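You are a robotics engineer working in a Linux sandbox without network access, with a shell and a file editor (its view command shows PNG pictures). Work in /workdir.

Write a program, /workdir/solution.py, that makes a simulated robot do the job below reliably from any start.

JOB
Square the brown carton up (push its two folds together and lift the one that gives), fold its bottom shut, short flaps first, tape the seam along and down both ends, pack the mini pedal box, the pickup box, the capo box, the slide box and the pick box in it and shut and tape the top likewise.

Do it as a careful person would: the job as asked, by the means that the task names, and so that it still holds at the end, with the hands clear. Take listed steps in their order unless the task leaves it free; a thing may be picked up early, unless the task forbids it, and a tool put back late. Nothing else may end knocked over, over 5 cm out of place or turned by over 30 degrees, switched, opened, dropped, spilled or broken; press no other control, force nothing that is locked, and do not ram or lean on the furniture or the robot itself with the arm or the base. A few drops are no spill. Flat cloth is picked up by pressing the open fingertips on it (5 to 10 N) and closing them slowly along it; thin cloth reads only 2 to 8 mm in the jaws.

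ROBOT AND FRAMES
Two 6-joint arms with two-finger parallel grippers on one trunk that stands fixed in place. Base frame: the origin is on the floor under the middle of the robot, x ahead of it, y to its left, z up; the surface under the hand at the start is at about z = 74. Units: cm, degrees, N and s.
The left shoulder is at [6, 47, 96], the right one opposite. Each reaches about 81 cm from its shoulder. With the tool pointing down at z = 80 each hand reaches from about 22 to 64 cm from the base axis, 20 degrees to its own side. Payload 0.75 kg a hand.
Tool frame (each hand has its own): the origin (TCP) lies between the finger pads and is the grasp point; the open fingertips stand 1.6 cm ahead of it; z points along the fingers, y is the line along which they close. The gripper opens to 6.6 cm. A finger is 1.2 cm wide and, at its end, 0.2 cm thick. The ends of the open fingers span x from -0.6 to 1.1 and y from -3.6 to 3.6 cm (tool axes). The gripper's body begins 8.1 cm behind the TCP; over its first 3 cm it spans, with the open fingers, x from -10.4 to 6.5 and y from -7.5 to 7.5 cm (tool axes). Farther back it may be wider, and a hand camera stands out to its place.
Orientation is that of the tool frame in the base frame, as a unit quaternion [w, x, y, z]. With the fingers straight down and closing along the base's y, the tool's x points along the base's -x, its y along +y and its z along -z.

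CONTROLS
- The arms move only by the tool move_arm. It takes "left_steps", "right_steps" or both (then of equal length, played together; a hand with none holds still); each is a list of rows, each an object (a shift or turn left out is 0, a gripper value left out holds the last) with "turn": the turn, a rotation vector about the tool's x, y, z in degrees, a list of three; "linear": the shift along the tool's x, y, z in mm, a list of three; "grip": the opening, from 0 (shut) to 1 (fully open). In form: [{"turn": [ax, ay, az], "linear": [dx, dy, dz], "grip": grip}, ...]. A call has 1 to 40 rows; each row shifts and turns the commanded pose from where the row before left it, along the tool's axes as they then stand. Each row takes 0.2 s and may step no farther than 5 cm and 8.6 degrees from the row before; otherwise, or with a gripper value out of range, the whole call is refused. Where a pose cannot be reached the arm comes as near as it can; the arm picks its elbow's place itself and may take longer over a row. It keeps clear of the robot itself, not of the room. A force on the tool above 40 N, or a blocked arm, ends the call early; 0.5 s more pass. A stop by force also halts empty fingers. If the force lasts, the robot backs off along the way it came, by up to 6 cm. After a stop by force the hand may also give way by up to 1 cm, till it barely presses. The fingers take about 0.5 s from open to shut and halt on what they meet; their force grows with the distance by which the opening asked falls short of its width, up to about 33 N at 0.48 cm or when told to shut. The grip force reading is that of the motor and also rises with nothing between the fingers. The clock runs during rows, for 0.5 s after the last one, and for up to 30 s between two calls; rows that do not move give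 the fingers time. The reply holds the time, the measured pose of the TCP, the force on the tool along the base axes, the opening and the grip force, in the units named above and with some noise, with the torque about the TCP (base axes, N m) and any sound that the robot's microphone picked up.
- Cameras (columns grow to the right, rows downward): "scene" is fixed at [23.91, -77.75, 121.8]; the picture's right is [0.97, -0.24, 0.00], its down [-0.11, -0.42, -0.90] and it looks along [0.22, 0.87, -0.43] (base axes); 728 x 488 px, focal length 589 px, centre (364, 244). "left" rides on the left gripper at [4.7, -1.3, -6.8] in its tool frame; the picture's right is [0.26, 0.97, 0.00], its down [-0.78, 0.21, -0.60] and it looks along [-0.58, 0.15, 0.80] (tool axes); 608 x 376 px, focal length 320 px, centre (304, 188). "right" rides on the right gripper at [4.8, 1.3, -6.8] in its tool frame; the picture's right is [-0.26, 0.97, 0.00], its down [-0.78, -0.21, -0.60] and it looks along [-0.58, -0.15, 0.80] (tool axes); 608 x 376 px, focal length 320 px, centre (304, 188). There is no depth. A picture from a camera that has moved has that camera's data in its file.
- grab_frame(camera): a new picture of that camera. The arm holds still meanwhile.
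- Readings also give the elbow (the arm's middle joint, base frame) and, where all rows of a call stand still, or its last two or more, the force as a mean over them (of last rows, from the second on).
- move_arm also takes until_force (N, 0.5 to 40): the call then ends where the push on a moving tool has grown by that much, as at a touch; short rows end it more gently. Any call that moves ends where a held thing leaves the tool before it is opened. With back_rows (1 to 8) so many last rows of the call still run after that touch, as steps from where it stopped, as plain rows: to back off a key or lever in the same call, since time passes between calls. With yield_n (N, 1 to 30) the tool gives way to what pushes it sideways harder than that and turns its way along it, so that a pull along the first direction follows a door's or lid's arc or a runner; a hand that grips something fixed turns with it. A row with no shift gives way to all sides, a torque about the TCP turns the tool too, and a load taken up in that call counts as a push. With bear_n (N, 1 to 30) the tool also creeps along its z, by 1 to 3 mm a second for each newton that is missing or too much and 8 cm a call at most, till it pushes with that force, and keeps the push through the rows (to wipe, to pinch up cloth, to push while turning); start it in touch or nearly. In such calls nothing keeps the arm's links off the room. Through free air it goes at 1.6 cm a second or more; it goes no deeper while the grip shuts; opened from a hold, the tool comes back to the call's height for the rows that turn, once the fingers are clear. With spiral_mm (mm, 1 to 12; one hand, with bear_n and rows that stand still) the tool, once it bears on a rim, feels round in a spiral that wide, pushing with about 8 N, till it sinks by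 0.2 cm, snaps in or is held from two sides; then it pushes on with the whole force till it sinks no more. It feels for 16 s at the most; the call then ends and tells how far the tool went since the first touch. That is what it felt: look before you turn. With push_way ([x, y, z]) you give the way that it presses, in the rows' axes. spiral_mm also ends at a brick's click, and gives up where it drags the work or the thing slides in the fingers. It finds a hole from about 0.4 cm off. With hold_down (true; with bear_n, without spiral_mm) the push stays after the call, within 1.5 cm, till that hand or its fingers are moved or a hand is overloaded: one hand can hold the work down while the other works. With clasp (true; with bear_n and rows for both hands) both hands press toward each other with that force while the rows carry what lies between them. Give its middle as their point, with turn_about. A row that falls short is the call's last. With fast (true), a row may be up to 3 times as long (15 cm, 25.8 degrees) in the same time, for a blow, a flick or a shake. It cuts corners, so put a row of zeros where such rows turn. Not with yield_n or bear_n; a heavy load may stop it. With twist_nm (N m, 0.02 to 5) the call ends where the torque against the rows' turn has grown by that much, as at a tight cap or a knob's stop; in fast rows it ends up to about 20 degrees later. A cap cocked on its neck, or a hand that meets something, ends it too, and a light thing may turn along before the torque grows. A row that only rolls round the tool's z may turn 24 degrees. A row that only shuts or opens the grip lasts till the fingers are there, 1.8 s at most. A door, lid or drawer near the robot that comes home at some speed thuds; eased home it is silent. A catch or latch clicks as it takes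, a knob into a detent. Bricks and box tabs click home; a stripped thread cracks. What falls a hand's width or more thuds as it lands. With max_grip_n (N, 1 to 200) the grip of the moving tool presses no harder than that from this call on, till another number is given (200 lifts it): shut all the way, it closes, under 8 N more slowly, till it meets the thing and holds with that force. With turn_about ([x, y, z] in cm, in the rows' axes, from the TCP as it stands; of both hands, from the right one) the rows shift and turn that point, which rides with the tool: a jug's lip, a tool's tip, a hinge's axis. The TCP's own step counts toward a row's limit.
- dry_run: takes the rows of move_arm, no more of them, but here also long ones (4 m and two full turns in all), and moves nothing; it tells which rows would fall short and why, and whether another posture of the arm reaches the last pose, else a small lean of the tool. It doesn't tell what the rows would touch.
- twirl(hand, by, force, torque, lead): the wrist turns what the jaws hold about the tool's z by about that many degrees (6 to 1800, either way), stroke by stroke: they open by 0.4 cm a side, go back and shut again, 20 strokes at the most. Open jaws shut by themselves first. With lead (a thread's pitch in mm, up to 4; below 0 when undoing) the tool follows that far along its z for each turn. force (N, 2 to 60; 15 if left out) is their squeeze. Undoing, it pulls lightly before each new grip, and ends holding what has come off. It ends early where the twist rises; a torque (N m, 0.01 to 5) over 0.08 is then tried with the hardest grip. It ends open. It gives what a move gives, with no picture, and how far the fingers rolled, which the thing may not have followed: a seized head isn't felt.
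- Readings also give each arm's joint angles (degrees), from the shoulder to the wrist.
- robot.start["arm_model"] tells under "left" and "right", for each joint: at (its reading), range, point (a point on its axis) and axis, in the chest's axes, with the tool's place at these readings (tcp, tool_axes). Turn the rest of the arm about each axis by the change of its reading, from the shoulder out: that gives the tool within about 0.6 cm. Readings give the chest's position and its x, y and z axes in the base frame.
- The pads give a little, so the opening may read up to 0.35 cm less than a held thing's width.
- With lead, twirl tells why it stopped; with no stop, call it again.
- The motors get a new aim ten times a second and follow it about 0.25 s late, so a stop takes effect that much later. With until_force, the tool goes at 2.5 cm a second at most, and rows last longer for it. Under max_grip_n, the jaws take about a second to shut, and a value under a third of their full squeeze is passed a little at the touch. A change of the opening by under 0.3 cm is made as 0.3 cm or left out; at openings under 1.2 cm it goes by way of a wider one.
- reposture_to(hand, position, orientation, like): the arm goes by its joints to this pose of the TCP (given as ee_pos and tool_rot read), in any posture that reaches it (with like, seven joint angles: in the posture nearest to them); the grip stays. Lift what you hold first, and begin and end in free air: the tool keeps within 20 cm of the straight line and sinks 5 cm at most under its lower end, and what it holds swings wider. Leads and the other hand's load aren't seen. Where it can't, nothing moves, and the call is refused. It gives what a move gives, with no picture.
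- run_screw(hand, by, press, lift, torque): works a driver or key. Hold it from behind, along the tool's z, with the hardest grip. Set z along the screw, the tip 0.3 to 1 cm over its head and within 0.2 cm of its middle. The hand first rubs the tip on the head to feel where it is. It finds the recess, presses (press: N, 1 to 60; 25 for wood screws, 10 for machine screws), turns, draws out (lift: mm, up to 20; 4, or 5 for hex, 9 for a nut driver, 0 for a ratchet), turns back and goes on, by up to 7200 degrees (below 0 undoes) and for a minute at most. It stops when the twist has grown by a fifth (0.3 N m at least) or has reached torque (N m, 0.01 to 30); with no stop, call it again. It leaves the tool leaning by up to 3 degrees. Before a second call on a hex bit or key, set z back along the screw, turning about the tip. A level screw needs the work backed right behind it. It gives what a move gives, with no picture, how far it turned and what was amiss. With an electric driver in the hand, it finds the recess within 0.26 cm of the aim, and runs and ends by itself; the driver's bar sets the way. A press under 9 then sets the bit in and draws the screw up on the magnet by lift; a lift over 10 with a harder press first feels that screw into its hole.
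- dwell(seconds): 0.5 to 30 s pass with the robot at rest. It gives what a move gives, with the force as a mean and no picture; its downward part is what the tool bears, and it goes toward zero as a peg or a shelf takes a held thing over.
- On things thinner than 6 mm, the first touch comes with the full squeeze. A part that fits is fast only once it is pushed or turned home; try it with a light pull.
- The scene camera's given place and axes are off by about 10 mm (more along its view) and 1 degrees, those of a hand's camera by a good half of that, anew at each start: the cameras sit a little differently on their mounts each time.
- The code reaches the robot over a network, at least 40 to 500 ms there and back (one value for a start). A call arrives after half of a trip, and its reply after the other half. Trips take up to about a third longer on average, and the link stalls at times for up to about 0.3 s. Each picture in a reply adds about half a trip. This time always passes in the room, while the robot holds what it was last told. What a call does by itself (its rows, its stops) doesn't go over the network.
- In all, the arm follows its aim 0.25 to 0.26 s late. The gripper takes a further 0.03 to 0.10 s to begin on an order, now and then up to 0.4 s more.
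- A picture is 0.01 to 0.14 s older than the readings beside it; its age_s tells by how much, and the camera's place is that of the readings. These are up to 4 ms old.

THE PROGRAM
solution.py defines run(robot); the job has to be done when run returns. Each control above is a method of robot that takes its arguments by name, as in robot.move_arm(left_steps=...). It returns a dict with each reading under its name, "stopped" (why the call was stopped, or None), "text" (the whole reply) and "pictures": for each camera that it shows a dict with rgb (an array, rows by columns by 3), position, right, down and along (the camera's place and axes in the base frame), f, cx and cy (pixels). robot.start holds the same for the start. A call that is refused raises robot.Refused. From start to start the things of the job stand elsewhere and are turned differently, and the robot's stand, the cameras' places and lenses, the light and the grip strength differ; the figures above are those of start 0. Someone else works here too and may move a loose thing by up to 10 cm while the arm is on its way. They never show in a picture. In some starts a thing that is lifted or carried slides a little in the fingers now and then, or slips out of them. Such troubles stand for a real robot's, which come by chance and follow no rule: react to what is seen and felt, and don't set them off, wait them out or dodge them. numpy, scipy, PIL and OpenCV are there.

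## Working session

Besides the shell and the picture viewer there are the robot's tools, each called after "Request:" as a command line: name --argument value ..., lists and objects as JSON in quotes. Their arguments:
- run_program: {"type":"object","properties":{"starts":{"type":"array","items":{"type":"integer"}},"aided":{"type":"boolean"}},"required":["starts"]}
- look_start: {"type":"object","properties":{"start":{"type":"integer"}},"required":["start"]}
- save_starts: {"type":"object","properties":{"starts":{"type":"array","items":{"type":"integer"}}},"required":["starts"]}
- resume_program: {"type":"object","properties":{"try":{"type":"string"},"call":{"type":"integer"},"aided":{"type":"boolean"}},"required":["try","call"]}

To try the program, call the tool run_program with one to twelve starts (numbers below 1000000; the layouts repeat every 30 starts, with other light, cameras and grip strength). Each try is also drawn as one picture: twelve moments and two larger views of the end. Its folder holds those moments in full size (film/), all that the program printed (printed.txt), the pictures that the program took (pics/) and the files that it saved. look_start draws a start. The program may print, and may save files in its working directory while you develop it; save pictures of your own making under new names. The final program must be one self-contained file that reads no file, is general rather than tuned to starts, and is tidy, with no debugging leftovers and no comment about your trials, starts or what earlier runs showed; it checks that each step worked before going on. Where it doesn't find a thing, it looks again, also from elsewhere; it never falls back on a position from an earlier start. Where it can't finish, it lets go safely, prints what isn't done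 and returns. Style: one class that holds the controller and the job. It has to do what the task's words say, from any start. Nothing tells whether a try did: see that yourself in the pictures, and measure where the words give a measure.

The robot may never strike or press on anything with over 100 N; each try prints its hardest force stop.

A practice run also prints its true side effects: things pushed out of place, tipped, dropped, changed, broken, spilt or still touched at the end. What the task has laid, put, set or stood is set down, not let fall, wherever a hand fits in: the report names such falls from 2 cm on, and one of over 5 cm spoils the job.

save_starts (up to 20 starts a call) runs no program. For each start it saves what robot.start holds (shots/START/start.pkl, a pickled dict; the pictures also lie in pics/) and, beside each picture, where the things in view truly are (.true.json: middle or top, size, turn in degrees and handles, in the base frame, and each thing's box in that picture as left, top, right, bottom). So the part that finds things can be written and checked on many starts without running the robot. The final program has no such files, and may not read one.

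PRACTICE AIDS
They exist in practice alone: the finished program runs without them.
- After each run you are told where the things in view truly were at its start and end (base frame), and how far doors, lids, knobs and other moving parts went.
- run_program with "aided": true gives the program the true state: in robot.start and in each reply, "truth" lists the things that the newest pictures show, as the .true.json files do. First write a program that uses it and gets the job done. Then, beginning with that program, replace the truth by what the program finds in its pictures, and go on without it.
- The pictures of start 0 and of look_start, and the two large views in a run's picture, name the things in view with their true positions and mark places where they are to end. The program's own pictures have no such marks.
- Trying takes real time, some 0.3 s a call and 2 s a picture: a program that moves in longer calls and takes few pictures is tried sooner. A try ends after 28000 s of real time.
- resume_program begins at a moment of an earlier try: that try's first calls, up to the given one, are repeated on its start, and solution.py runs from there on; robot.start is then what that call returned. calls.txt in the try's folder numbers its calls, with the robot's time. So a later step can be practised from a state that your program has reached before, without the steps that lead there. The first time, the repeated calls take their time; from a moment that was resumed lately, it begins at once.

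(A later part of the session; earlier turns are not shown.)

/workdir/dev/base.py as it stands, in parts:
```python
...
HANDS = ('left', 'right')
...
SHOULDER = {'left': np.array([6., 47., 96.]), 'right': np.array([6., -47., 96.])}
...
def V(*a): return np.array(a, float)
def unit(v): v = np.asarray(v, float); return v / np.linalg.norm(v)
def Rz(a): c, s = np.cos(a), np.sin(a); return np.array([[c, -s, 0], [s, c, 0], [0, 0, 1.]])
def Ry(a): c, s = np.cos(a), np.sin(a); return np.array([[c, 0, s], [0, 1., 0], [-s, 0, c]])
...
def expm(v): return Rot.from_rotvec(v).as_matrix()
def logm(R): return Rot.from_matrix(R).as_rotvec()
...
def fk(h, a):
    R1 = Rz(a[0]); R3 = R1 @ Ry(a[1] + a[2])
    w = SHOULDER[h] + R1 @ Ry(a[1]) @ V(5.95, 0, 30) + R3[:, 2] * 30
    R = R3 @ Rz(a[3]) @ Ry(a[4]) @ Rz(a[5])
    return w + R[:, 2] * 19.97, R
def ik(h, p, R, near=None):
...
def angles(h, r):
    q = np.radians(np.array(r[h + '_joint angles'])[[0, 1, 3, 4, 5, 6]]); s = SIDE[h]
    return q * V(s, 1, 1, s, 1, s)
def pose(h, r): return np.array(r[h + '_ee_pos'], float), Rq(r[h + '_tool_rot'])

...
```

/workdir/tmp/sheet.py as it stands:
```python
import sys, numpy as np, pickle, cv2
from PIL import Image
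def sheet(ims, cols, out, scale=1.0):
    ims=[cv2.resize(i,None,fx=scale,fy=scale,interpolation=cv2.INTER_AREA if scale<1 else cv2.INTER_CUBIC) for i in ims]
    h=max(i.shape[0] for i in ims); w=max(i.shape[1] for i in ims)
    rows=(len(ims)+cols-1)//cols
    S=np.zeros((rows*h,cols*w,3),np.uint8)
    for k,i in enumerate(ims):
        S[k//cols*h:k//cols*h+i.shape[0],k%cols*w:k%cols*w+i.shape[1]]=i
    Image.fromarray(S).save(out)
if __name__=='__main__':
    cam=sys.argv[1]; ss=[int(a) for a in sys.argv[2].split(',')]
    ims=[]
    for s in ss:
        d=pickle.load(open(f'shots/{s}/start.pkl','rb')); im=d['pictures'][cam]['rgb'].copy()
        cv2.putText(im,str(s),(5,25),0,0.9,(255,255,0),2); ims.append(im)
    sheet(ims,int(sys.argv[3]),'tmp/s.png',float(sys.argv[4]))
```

View /workdir/tmp/s.png

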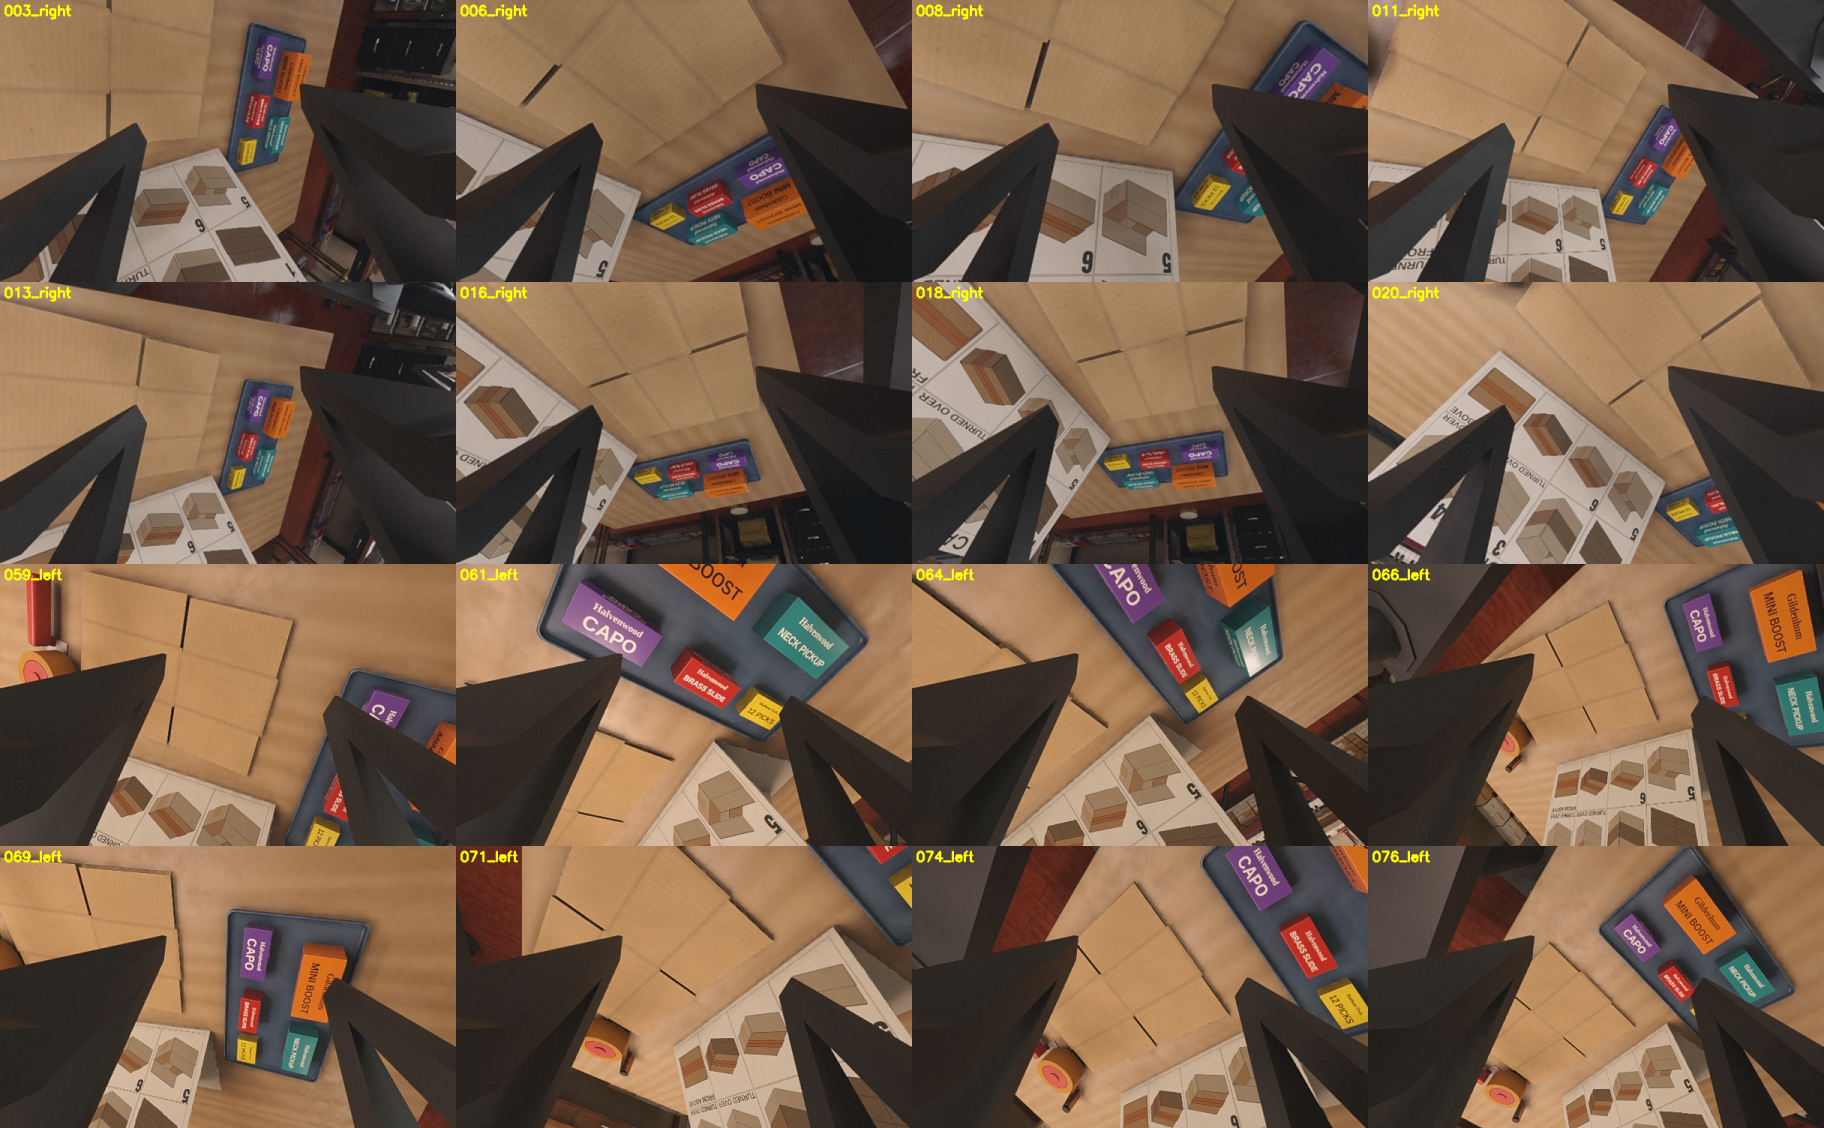

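```bash
cd /workdir; cat > dev/ba.py <<'E'
import sys; sys.path.insert(0,'/workdir/dev')
from base import *
from scipy.optimize import least_squares
from scipy.sparse import lil_matrix
def camR(p): 
    u,_,vt=np.linalg.svd(np.c_[p['right'],p['down'],p['along']]); return u@vt
def build(E):
    masks={}
    for h in HANDS:
        ims=[e['pic']['rgb'].max(2) for e in E if e['cam']==h]
        if ims: masks[h]=cv2.erode((np.percentile(ims,90,axis=0)>75).astype(np.uint8),np.ones((9,9)))
    sift=cv2.SIFT_create(1500,contrastThreshold=0.015)
    F=[]
    for e in E:
        g=cv2.cvtColor(e['pic']['rgb'],cv2.COLOR_RGB2GRAY)
        k,dsc=sift.detectAndCompute(g,masks[e['cam']]); dsc=np.sqrt(dsc/dsc.sum(1,keepdims=True))
        uv=np.array([x.pt for x in k])+0.5-0.25; p=e['pic']
        F.append((uv,dsc,np.c_[(uv-[p['cx'],p['cy']])/p['f'],np.ones(len(uv))]))
    par={}
    def find(a):
        while par.setdefault(a,a)!=a: a=par[a]
        return a
    for i in range(len(E)):
        for j in range(i):
            S=F[i][1]@F[j][1].T; D=np.sqrt(np.maximum(2-2*S,0)); o=np.argsort(D,1)[:,:2]; r=np.arange(len(D))
            ok=(D[r,o[:,0]]<0.75*D[r,o[:,1]])&(D.argmin(0)[o[:,0]]==r)
            a=r[ok]; b=o[ok,0]
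            if len(a)<15: continue
            ra=F[i][2][a]@camR(E[i]['pic']).T; rb=F[j][2][b]@camR(E[j]['pic']).T; t=unit(E[i]['pic']['position']-E[j]['pic']['position'])
            n=np.cross(t,ra); n/=np.linalg.norm(n,axis=1,keepdims=True)
            ok=np.abs((n*rb).sum(1))/np.linalg.norm(rb,axis=1)<0.15; a=a[ok]; b=b[ok]
            if len(a)<15: continue
            Em,m=cv2.findEssentialMat(F[i][2][a,:2],F[j][2][b,:2],np.eye(3),cv2.RANSAC,0.999,1.0/320)
            if m is None or m.sum()<15: continue
            for x,y in zip(a[m[:,0]>0],b[m[:,0]>0]): par[find((i,x))]=find((j,y))
    T={}
    for k in list(par): T.setdefault(find(k),[]).append(k)
    T=[t for t in T.values() if len(t)>=3 and len({i for i,_ in t})==len(t)]
    ci=np.array([i for t in T for i,_ in t]); pi=np.array([k for k,t in enumerate(T) for _ in t]); xy=np.array([F[i][2][x,:2] for t in T for i,x in t])
    return ci,pi,xy
def tri(C,R,ci,pi,xy):
    d=np.einsum('nij,nj->ni',R[ci],np.c_[xy,np.ones(len(xy))]); d/=np.linalg.norm(d,axis=1,keepdims=True)
    M=np.eye(3)-d[:,:,None]*d[:,None,:]; n=pi.max()+1
    A=np.zeros((n,3,3)); b=np.zeros((n,3)); np.add.at(A,pi,M); np.add.at(b,pi,np.einsum('nij,nj->ni',M,C[ci]))
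    return np.linalg.solve(A+1e-9*np.eye(3),b[...,None])[...,0]
def solve(E,ci,pi,xy,iters=30):
    C0=np.array([e['pic']['position'] for e in E]); R0=np.array([camR(e['pic']) for e in E]); C=C0.copy(); R=R0.copy()
    X=tri(C,R,ci,pi,xy); n=len(E); m=len(X)
    for it in range(iters):
        Y=np.einsum('nji,nj->ni',R[ci],X[pi]-C[ci]); z=np.maximum(Y[:,2],3)
        r=(Y[:,:2]/z[:,None]-xy)*320; e=np.linalg.norm(r,axis=1); sc=max(0.6,20*0.7**it)
        w=1/(1+(e/sc)**2)*(Y[:,2]>3)/sc**2
        P=np.zeros((len(r),2,3)); P[:,0,0]=P[:,1,1]=320/z; P[:,:,2]=-320*Y[:,:2]/z[:,None]**2
        JX=P@R[ci].transpose(0,2,1); D=X[pi]-C[ci]
        K=np.zeros((len(r),3,3)); K[:,0,1]=-D[:,2];K[:,0,2]=D[:,1];K[:,1,0]=D[:,2];K[:,1,2]=-D[:,0];K[:,2,0]=-D[:,1];K[:,2,1]=D[:,0]
        JC=np.concatenate([-JX,JX@K],2)
        U=np.zeros((n,6,6)); Vv=np.zeros((m,3,3)); gc=np.zeros((n,6)); gx=np.zeros((m,3)); W=np.zeros((m,n,6,3))
        np.add.at(U,ci,w[:,None,None]*JC.transpose(0,2,1)@JC); np.add.at(Vv,pi,w[:,None,None]*JX.transpose(0,2,1)@JX)
        np.add.at(gc,ci,w[:,None]*np.einsum('nij,ni->nj',JC,r)); np.add.at(gx,pi,w[:,None]*np.einsum('nij,ni->nj',JX,r))
        W[pi,ci]=w[:,None,None]*JC.transpose(0,2,1)@JX; W=W.reshape(m,6*n,3)
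        pw=np.r_[[1/1.**2]*3,[1/0.1**2]*3]; pr=np.c_[C-C0,logm(R@R0.transpose(0,2,1))]
        U+=np.diag(pw); gc+=pr*pw; Vi=np.linalg.inv(Vv+1e-3*np.eye(3))
        WV=W@Vi; H=-WV.transpose(1,0,2).reshape(6*n,-1)@W.transpose(1,0,2).reshape(6*n,-1).T
        for i in range(n): H[6*i:6*i+6,6*i:6*i+6]+=U[i]
        dc=-np.linalg.solve(H,gc.ravel()-np.einsum('mij,mj->i',WV,gx))
        X=X-np.einsum('mij,mj->mi',Vi,gx+np.einsum('mij,i->mj',W,dc)); dc=dc.reshape(n,6)
        C=C+dc[:,:3]; R=expm(dc[:,3:])@R
    print('median err',np.median(e),'n',len(e),'inl',(e<1.5).mean())
    return C,R,X,e
if __name__=='__main__':
    L=pickle.load(open(sys.argv[1]+'/log.pkl','rb')); E=[e for e in L if e['kind']=='pic' and e['cam']!='scene']
    ci,pi,xy=build(E); C,R,X,er=solve(E,ci,pi,xy)
    pickle.dump((ci,pi,xy,C,R,X,er),open(sys.argv[1]+'/ba.pkl','wb'))
    for i,e in enumerate(E):
        h=e['cam']; p,Rt=pose(h,e['r']); R0=camR(e['pic']); dR=R[i]@R0.T
        tcp=C[i]+dR@(p-e['pic']['position'])
        print(h[0],((ci==i)&(er<1.5)).sum(),np.degrees(angles(h,e['r'])).round().astype(int),'dC',C[i]-e['pic']['position'],'dtcp',tcp-p,'rot base',np.degrees(logm(dR)),'tool',Rt.T@np.degrees(logm(dR)))
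E
python3 dev/ba.py runs/005_start0
```

```text
median err 0.28491198106734206 n 6807 inl 0.8959894226531512
r 220 [25 20 77 40 81 -7] dC [0.28 0.24 0.78] dtcp [0.28 0.17 0.7 ] rot base [ 0.69  2.22 -2.41] tool [-1.32 -0.25  3.07]
r 146 [53 26 78  1 68 -8] dC [ 0.15  0.01 -0.11] dtcp [ 0.31 -0.24 -0.17] rot base [ 0.22  1.06 -3.85] tool [-0.48  0.36  3.96]
r 96 [42 47 40  9 91  5] dC [0.32 0.24 0.32] dtcp [0.34 0.03 0.25] rot base [ 0.21  1.12 -3.24] tool [-0.74  0.22  3.35]
r 191 [ 26  18  64  24 106 -14] dC [0.   0.13 0.53] dtcp [0.04 0.05 0.48] rot base [ 0.08  1.45 -2.64] tool [-1.11 -0.23  2.8 ]
r 192 [ 29  -4 100  38  81  -7] dC [0.1  0.32 0.44] dtcp [0.11 0.22 0.36] rot base [ 0.39  2.15 -2.48] tool [-1.16 -0.23  3.09]
r 173 [ 40  -6 110   4  62 -40] dC [-0.13 -0.11 -0.29] dtcp [ 0.11 -0.24 -0.28] rot base [ 0.8   1.31 -3.73] tool [-0.6  -0.16  3.98]
r 208 [ 35   0  97   2  70 -49] dC [-0.14 -0.16 -0.21] dtcp [ 0.08 -0.24 -0.17] rot base [ 1.11  1.28 -3.59] tool [-0.72 -0.4   3.88]
r 143 [ 45  17  69 -15  97 -12] dC [-0.12  0.06 -0.19] dtcp [-0.02 -0.14 -0.17] rot base [ 0.82  0.03 -3.52] tool [-0.82  0.17  3.51]
r 172 [ 29  -7  94  18  86 -10] dC [-0.07  0.34  0.19] dtcp [-0.03  0.21  0.13] rot base [ 0.86  1.61 -2.97] tool [-1.12 -0.18  3.3 ]
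r 172 [ 29  20  79   7  75 -57] dC [-0.04 -0.19  0.11] dtcp [ 0.19 -0.23  0.16] rot base [ 0.91  1.17 -3.58] tool [-0.69 -0.72  3.74]
r 185 [ 35  -2 104  37  73   0] dC [0.24 0.37 0.4 ] dtcp [0.22 0.24 0.3 ] rot base [ 0.22  2.18 -2.71] tool [-1.04 -0.09  3.32]
r 201 [ 36  46  36  17 100 -32] dC [ 0.09 -0.16  0.37] dtcp [ 0.21 -0.24  0.33] rot base [-0.03  1.32 -2.86] tool [-0.83 -0.31  3.03]
r 145 [ 37   5 111  -2  45 -28] dC [ 0.13 -0.04 -0.26] dtcp [ 0.35 -0.25 -0.25] rot base [ 1.43  1.23 -3.96] tool [-0.55 -0.02  4.35]
r 103 [ 67  26  78 -26  84  30] dC [ 0.28  0.03 -0.72] dtcp [ 0.36 -0.36 -0.63] rot base [ 0.76 -0.71 -3.95] tool [0.24 0.82 3.99]
r 214 [ 34  10  78  -2  94 -42] dC [-0.16 -0.13 -0.01] dtcp [ 0.01 -0.19  0.01] rot base [ 0.68  0.59 -3.48] tool [-0.9  -0.51  3.44]
r 202 [ 29  31  46  12  97 -45] dC [-0.11 -0.17  0.25] dtcp [ 0.04 -0.22  0.26] rot base [ 0.72  1.39 -2.84] tool [-0.86 -0.59  3.07]
r 161 [ 33   8  88   4  83 -19] dC [0.04 0.16 0.11] dtcp [0.13 0.01 0.09] rot base [ 0.73  1.   -3.58] tool [-1.09 -0.21  3.62]
r 84 [ 58  26  78 -19  80  39] dC [ 0.47  0.29 -0.36] dtcp [ 0.43 -0.09 -0.34] rot base [ 0.64 -0.22 -4.02] tool [0.09 0.72 4.01]
r 168 [ 63  14  96 -30  69   9] dC [ 0.19 -0.24 -0.61] dtcp [ 0.38 -0.58 -0.56] rot base [ 1.03 -0.09 -4.05] tool [-0.11  1.04  4.04]
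r 225 [ 35  -6  95  12  82 -30] dC [-0.24  0.13 -0.04] dtcp [-0.09  0.02 -0.06] rot base [ 0.71  1.49 -3.17] tool [-0.88 -0.33  3.45]
r 121 [ 24  18  92  24  64 -35] dC [0.21 0.22 0.33] dtcp [0.35 0.1  0.32] rot base [ 1.17  1.73 -3.34] tool [-1.04 -0.75  3.73]
r 160 [ 24  33  46  38 112  -6] dC [0.18 0.   0.81] dtcp [ 0.18 -0.07  0.74] rot base [-0.29  1.7  -2.03] tool [-0.99 -0.07  2.47]
l 49 [-40  25  69 -29  85 -23] dC [ 0.24 -0.48  0.04] dtcp [ 0.14 -0.26 -0.08] rot base [1.44 1.03 0.65] tool [-0.94  0.88 -1.38]
l 120 [-36  24  82  10  69  40] dC [-0.04  0.56 -0.4 ] dtcp [-0.01  0.77 -0.51] rot base [0.75 0.99 2.17] tool [ 0.93  1.3  -1.92]
l 92 [-51  24  83  22  70   0] dC [ 0.29  0.4  -0.69] dtcp [ 0.35  0.72 -0.74] rot base [0.83 0.22 2.43] tool [-0.33  1.62 -1.97]
l 160 [-29  22  52 -25 110  16] dC [-0.35 -0.03  0.21] dtcp [-0.44  0.14  0.06] rot base [1.3  1.31 0.68] tool [ 0.2   1.39 -1.37]
l 107 [-32  -1 100 -17  76  -6] dC [ 0.14 -0.57 -0.1 ] dtcp [ 0.03 -0.38 -0.24] rot base [0.81 1.35 1.22] tool [-0.28  1.14 -1.61]
l 43 [-37  37  53 -15  83  40] dC [-0.28  0.27 -0.11] dtcp [-0.3   0.42 -0.28] rot base [1.2  1.42 1.15] tool [ 0.73  1.33 -1.57]
l 110 [-34  44  30 -21 117  24] dC [-0.33  0.26  0.29] dtcp [-0.38  0.48  0.13] rot base [1.77 1.09 0.84] tool [ 0.29  1.58 -1.56]
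l 138 [-31   8  75  -7 102  36] dC [-0.46  0.15 -0.09] dtcp [-0.49  0.33 -0.21] rot base [1.05 1.25 1.52] tool [ 0.78  1.18 -1.73]
l 112 [-56  23  57   0  91 -27] dC [ 0.2  -0.34 -0.59] dtcp [ 0.2  -0.01 -0.68] rot base [1.53 0.52 1.69] tool [-1.3  1.1 -1.6]
l 36 [-25  46  44 -55 101 -12] dC [ 0.35 -0.25  0.89] dtcp [ 0.15 -0.13  0.76] rot base [ 1.23  1.26 -0.58] tool [-0.65  1.33 -1.11]
l 174 [-38   4  91 -17  75  15] dC [-0.22 -0.19 -0.28] dtcp [-0.27 -0.03 -0.46] rot base [0.96 1.38 1.02] tool [ 0.13  1.31 -1.46]
l 75 [-43  42  56  -4  96 -29] dC [ 0.41 -0.35 -0.38] dtcp [ 0.35 -0.01 -0.36] rot base [1.8  0.29 1.56] tool [-1.28  0.79 -1.87]
l 128 [-31  40  47  -4 106  35] dC [-0.27  0.21  0.16] dtcp [-0.32  0.41  0.06] rot base [1.22 1.04 1.66] tool [ 0.71  1.23 -1.82]
l 81 [-53  23  54  13 116  -6] dC [-0.19  0.05 -0.66] dtcp [-0.18  0.38 -0.65] rot base [ 1.37 -0.1   2.07] tool [-0.66  1.36 -1.97]
l 106 [-33  23  81 -14  68  38] dC [-0.13  0.1  -0.22] dtcp [-0.17  0.23 -0.36] rot base [0.68 1.57 1.24] tool [ 0.81  1.11 -1.61]
l 104 [-49  18  73   9 104   7] dC [-0.13  0.02 -0.34] dtcp [-0.13  0.37 -0.38] rot base [1.63 0.25 2.21] tool [-0.14  1.77 -2.11]
l 132 [-23  17  82 -36  86  20] dC [-0.16 -0.36  0.48] dtcp [-0.28 -0.28  0.35] rot base [0.65 1.57 0.32] tool [ 0.39  1.12 -1.26]
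l 155 [-29  29  52 -14 108  29] dC [-0.37  0.05  0.18] dtcp [-0.43  0.24  0.05] rot base [1.26 1.2  1.19] tool [ 0.48  1.29 -1.6 ]
l 141 [-39   7  83 -24  81  -6] dC [ 0.02 -0.35 -0.02] dtcp [-0.08 -0.18 -0.19] rot base [1.11 1.41 0.77] tool [-0.32  1.31 -1.41]
l 73 [-25  21  87 -34  82  22] dC [-0.01 -0.33  0.46] dtcp [-0.14 -0.24  0.35] rot base [0.66 1.58 0.51] tool [ 0.46  1.06 -1.37]
l 126 [-40  -2  92 -18  83   3] dC [-0.22 -0.38 -0.17] dtcp [-0.28 -0.16 -0.35] rot base [1.34 1.26 1.11] tool [-0.34  1.43 -1.57]
l 155 [-49  24  66   5  95   9] dC [-0.19  0.19 -0.48] dtcp [-0.15  0.48 -0.56] rot base [1.33 0.37 1.94] tool [-0.22  1.47 -1.86]
```

```bash
cd /workdir; cat > tmp/a2.py <<'E'
import sys; sys.path.insert(0,'/workdir/dev')
from ba import *
run=sys.argv[1]
L=pickle.load(open(run+'/log.pkl','rb')); E=[e for e in L if e['kind']=='pic' and e['cam']!='scene']
ci,pi,xy,C,R,X,er=pickle.load(open(run+'/ba.pkl','rb'))
def grav(h,a):
    R1=Rz(a[0]);R2=R1@Ry(a[1]);R3=R1@Ry(a[1]+a[2]);R4=R3@Rz(a[3]);R5=R4@Ry(a[4]);R6=R5@Rz(a[5])
    S=SHOULDER[h];El=S+R2@V(5.95,0,30);W=El+R3[:,2]*30
    ms=[(1,0.8,S+R2@V(2,0,21)),(2,0.32,El+R3[:,2]*10.5),(3,0.41,El+R3[:,2]*25),(4,.115,W+R5[:,2]*4.6),(5,0.75,W+R6@V(0.5,0,11))]
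    ax=[V(0,0,1),R1[:,1],R1[:,1],R3[:,2],R4[:,1],R5[:,2]];pt=[S,S,El,W,W,W]
    return np.array([sum(ax[j]@np.cross(c-pt[j],V(0,0,-9.81*m))/100 for k,m,c in ms if k>=j) for j in range(6)])
D=[];prev={}
for e in E:
    h=e['cam'];a=angles(h,e['r']);p,Rt=pose(h,e['r']);a=ik(h,p,Rt,a)
    D.append((h,a,Rt.T@(e['pic']['position']-p),Rt.T@camR(e['pic']),grav(h,a),np.sign(a-prev.get(h,a)))); prev[h]=a
def res(x,use):
    out=[];G=expm(np.radians(x[0:3]));t=x[3:6];s=1+x[6]/100
    for i,(h,a,cp,cR,g,dr) in enumerate(D):
        y=x[7:37] if h=='right' else x[37:67]
        da=y[:6]+use[0]*y[12:18]*g+use[1]*y[18:24]*np.tanh(g/0.05)+use[2]*y[24:30]*dr
        p,Rt=fk(h,a+np.radians(da)); c=p+Rt@(cp+y[6:9]); Rc=Rt@expm(np.radians(y[9:12]))@cR
        c2=G@(C[i]-[40,0,90])*s+[40,0,90]+t
        out.append(np.r_[(c-c2)/0.05,np.degrees(logm(Rc@(G@R[i]).T))/0.1])
    return np.array(out)
for use in ([0,0,0],[1,0,0],[0,1,0],[0,0,1],[1,1,0],[1,1,1]):
    pr=np.r_[[3]*7,([2]*6+[.4]*3+[.6]*3+[1]*18)*2]
    o=least_squares(lambda x:np.r_[res(x,use).ravel(),x/pr],np.zeros(67),loss='soft_l1')
    r=res(o.x,use); print(use,'rms',np.sqrt((r**2).mean(0))*([.05]*3+[.1]*3),'gauge',o.x[:7])
    for y in (o.x[7:37],o.x[37:]): print('   off',y[:6],'cam',y[6:12],'flex',y[12:18],'bl',y[18:24],'dir',y[24:])
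E
python3 tmp/a2.py runs/005_start0
```

```text
[0, 0, 0] rms [0.04 0.04 0.04 0.08 0.08 0.04] gauge [-0.09  1.32  0.12 -1.3  -0.04 -0.27 -0.28]
   off [-0.35  0.18  0.18  1.46  1.    2.95] cam [ 0.25  0.37  0.07 -0.18 -0.12  0.11] flex [ 0.  0.  0. -0.  0.  0.] bl [-0. -0. -0.  0.  0. -0.] dir [ 0. -0.  0.  0. -0. -0.]
   off [ 0.31  0.36 -0.07 -0.3   2.3  -1.52] cam [ 0.18 -0.81  0.58  0.26 -0.27 -0.06] flex [0. 0. 0. 0. 0. 0.] bl [0. 0. 0. 0. 0. 0.] dir [0. 0. 0. 0. 0. 0.]
[1, 0, 0] rms [0.04 0.04 0.04 0.07 0.07 0.04] gauge [-0.09  1.32  0.15 -1.31 -0.01 -0.26 -0.28]
   off [-0.32  0.2   0.55  1.45  1.    2.97] cam [ 0.25  0.37  0.05 -0.17 -0.11  0.11] flex [ 0.   -0.   -0.1  -0.13  0.1   0.25] bl [ 0. -0. -0.  0. -0. -0.] dir [-0. -0. -0.  0. -0.  0.]
   off [ 0.33  0.32  0.75 -0.35  2.31 -1.52] cam [ 0.2  -0.82  0.6   0.26 -0.27 -0.06] flex [-0.   -0.   -0.21  0.17  0.16 -0.15] bl [0. 0. 0. 0. 0. 0.] dir [0. 0. 0. 0. 0. 0.]
[0, 1, 0] rms [0.04 0.04 0.04 0.08 0.07 0.04] gauge [-0.07  1.31  0.12 -1.29 -0.02 -0.26 -0.28]
   off [-0.34  0.14  0.17  1.45  0.95  2.96] cam [ 0.26  0.37  0.06 -0.18 -0.11  0.11] flex [-0.  0. -0. -0.  0.  0.] bl [-0.    0.04  0.04 -0.04  0.01  0.11] dir [ 0.  0.  0.  0.  0. -0.]
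   off [ 0.32  0.29 -0.09 -0.32  2.35 -1.5 ] cam [ 0.18 -0.82  0.6   0.26 -0.27 -0.06] flex [-0.  0.  0.  0.  0.  0.] bl [-0.    0.07 -0.02  0.04  0.   -0.11] dir [0. 0. 0. 0. 0. 0.]
[0, 0, 1] rms [0.04 0.04 0.04 0.07 0.08 0.04] gauge [-0.08  1.3   0.14 -1.3  -0.01 -0.25 -0.31]
   off [-0.33  0.19  0.15  1.46  1.01  2.96] cam [ 0.24  0.37  0.07 -0.17 -0.13  0.11] flex [-0.  0. -0. -0. -0.  0.] bl [ 0.  0. -0.  0. -0.  0.] dir [-0.   -0.01 -0.01  0.02 -0.    0.  ]
   off [ 0.32  0.3  -0.01 -0.29  2.29 -1.53] cam [ 0.17 -0.82  0.58  0.26 -0.28 -0.06] flex [-0. -0.  0.  0. -0. -0.] bl [ 0. -0.  0.  0. -0.  0.] dir [ 0.01 -0.01 -0.03 -0.02  0.01  0.01]
[1, 1, 0] rms [0.04 0.04 0.04 0.07 0.07 0.04] gauge [-0.07  1.31  0.14 -1.31 -0.01 -0.26 -0.28]
   off [-0.32  0.16  0.54  1.45  0.96  2.98] cam [ 0.25  0.37  0.05 -0.18 -0.12  0.11] flex [ 0.   -0.   -0.12 -0.17 -0.16  0.  ] bl [0.   0.04 0.13 0.01 0.03 0.14] dir [-0.  0. -0.  0. -0.  0.]
   off [ 0.33  0.27  0.54 -0.33  2.35 -1.51] cam [ 0.19 -0.82  0.6   0.25 -0.27 -0.06] flex [ 0.   -0.   -0.2   0.14 -0.01 -0.  ] bl [ 0.    0.07  0.13  0.01  0.03 -0.11] dir [0. 0. 0. 0. 0. 0.]
[1, 1, 1] rms [0.04 0.04 0.04 0.06 0.07 0.04] gauge [-0.06  1.29  0.14 -1.3  -0.   -0.25 -0.33]
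   off [-0.31  0.14  0.52  1.45  0.95  2.98] cam [ 0.24  0.37  0.06 -0.17 -0.13  0.11] flex [ 0.    0.   -0.11 -0.17 -0.16  0.01] bl [0.   0.03 0.13 0.01 0.03 0.16] dir [-0.   -0.02 -0.01  0.01  0.    0.01]
   off [ 0.32  0.31  0.54 -0.33  2.32 -1.52] cam [ 0.18 -0.83  0.6   0.25 -0.26 -0.06] flex [-0.   -0.01 -0.19  0.21 -0.02  0.  ] bl [ 0.    0.08  0.13  0.01  0.04 -0.09] dir [ 0.01 -0.   -0.03  0.02  0.01  0.01]
```

```bash
cd /workdir; cat > dev/cal0.py <<'E'
CAL0 = {'right': V(-0.35, 0.18, 0.18, 1.46, 1., 2.95, 0.25, 0.37, 0.07, -0.18, -0.12, 0.11),
        'left': V(0.31, 0.36, -0.07, -0.3, 2.3, -1.52, 0.18, -0.81, 0.58, 0.26, -0.27, -0.06)}
E
cat > tmp/a3.py <<'E'
import sys; sys.path.insert(0,'/workdir/dev')
from ba import *
exec(open('/workdir/dev/cal0.py').read())
sys.path.insert(0,'/workdir/tmp')
from sheet import sheet
L=pickle.load(open('runs/005_start0/log.pkl','rb')); E=[e for e in L if e['kind']=='pic' and e['cam']!='scene']
ci,pi,xy,C,R,X,er=pickle.load(open('runs/005_start0/ba.pkl','rb'))
T=json.load(open('shots/0/pics/000_scene.true.json'))['things']
def truecam(e):
    h=e['cam'];a=angles(h,e['r']);p,Rt=pose(h,e['r']);a=ik(h,p,Rt,a); y=CAL0[h]
    cp=Rt.T@(e['pic']['position']-p); cR=Rt.T@camR(e['pic'])
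    p,Rt=fk(h,a+np.radians(y[:6])); return p+Rt@(cp+y[6:9]), Rt@expm(np.radians(y[9:12]))@cR
Cs=np.array([truecam(e)[0] for e in E]);Rs=np.array([truecam(e)[1] for e in E])
ok=er<1.5; X=tri(Cs,Rs,ci[ok],pi[ok],xy[ok])
for t in T:
    if 'size' in t and 'box' in t['name']:
        l=(X-t['centre'])@Rz(np.radians(t['yaw'])); m=(np.abs(l[:,:2])<np.array(t['size'][:2])/2-.4).all(1)&(np.abs(l[:,2]-t['size'][2]/2)<1.5)
        print(t['name'],m.sum(),np.median(l[m,2])-t['size'][2]/2)
ims=[]
for i in (3,4,22,25,26,30):
    e=E[i]; im=cv2.resize(e['pic']['rgb'],None,fx=1.5,fy=1.5,interpolation=cv2.INTER_CUBIC)
    for t in T:
        if 'size' in t and len(t['size'])==3:
            P=np.array([[a,b,1] for a,b in((1,1),(1,-1),(-1,-1),(-1,1))])*np.array(t['size'])/2@Rz(np.radians(t['yaw'])).T+t['centre']
            Y=(P-Cs[i])@Rs[i]; uv=(Y[:,:2]/Y[:,2:]*320.1+[304,188])*1.5-.5
            cv2.polylines(im,[np.round(uv*16).astype(np.int32)],True,(0,255,0),1,cv2.LINE_AA,4)
    ims.append(im)
sheet(ims,2,'tmp/s.png')
E
python3 tmp/a3.py
```

```text
mini pedal box 66 -0.18390916512234146
pickup box 63 -0.29004868032493514
capo box 99 -0.16614225032507757
slide box 41 -0.2501370145895039
pick box 24 -0.33354602931953536
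```

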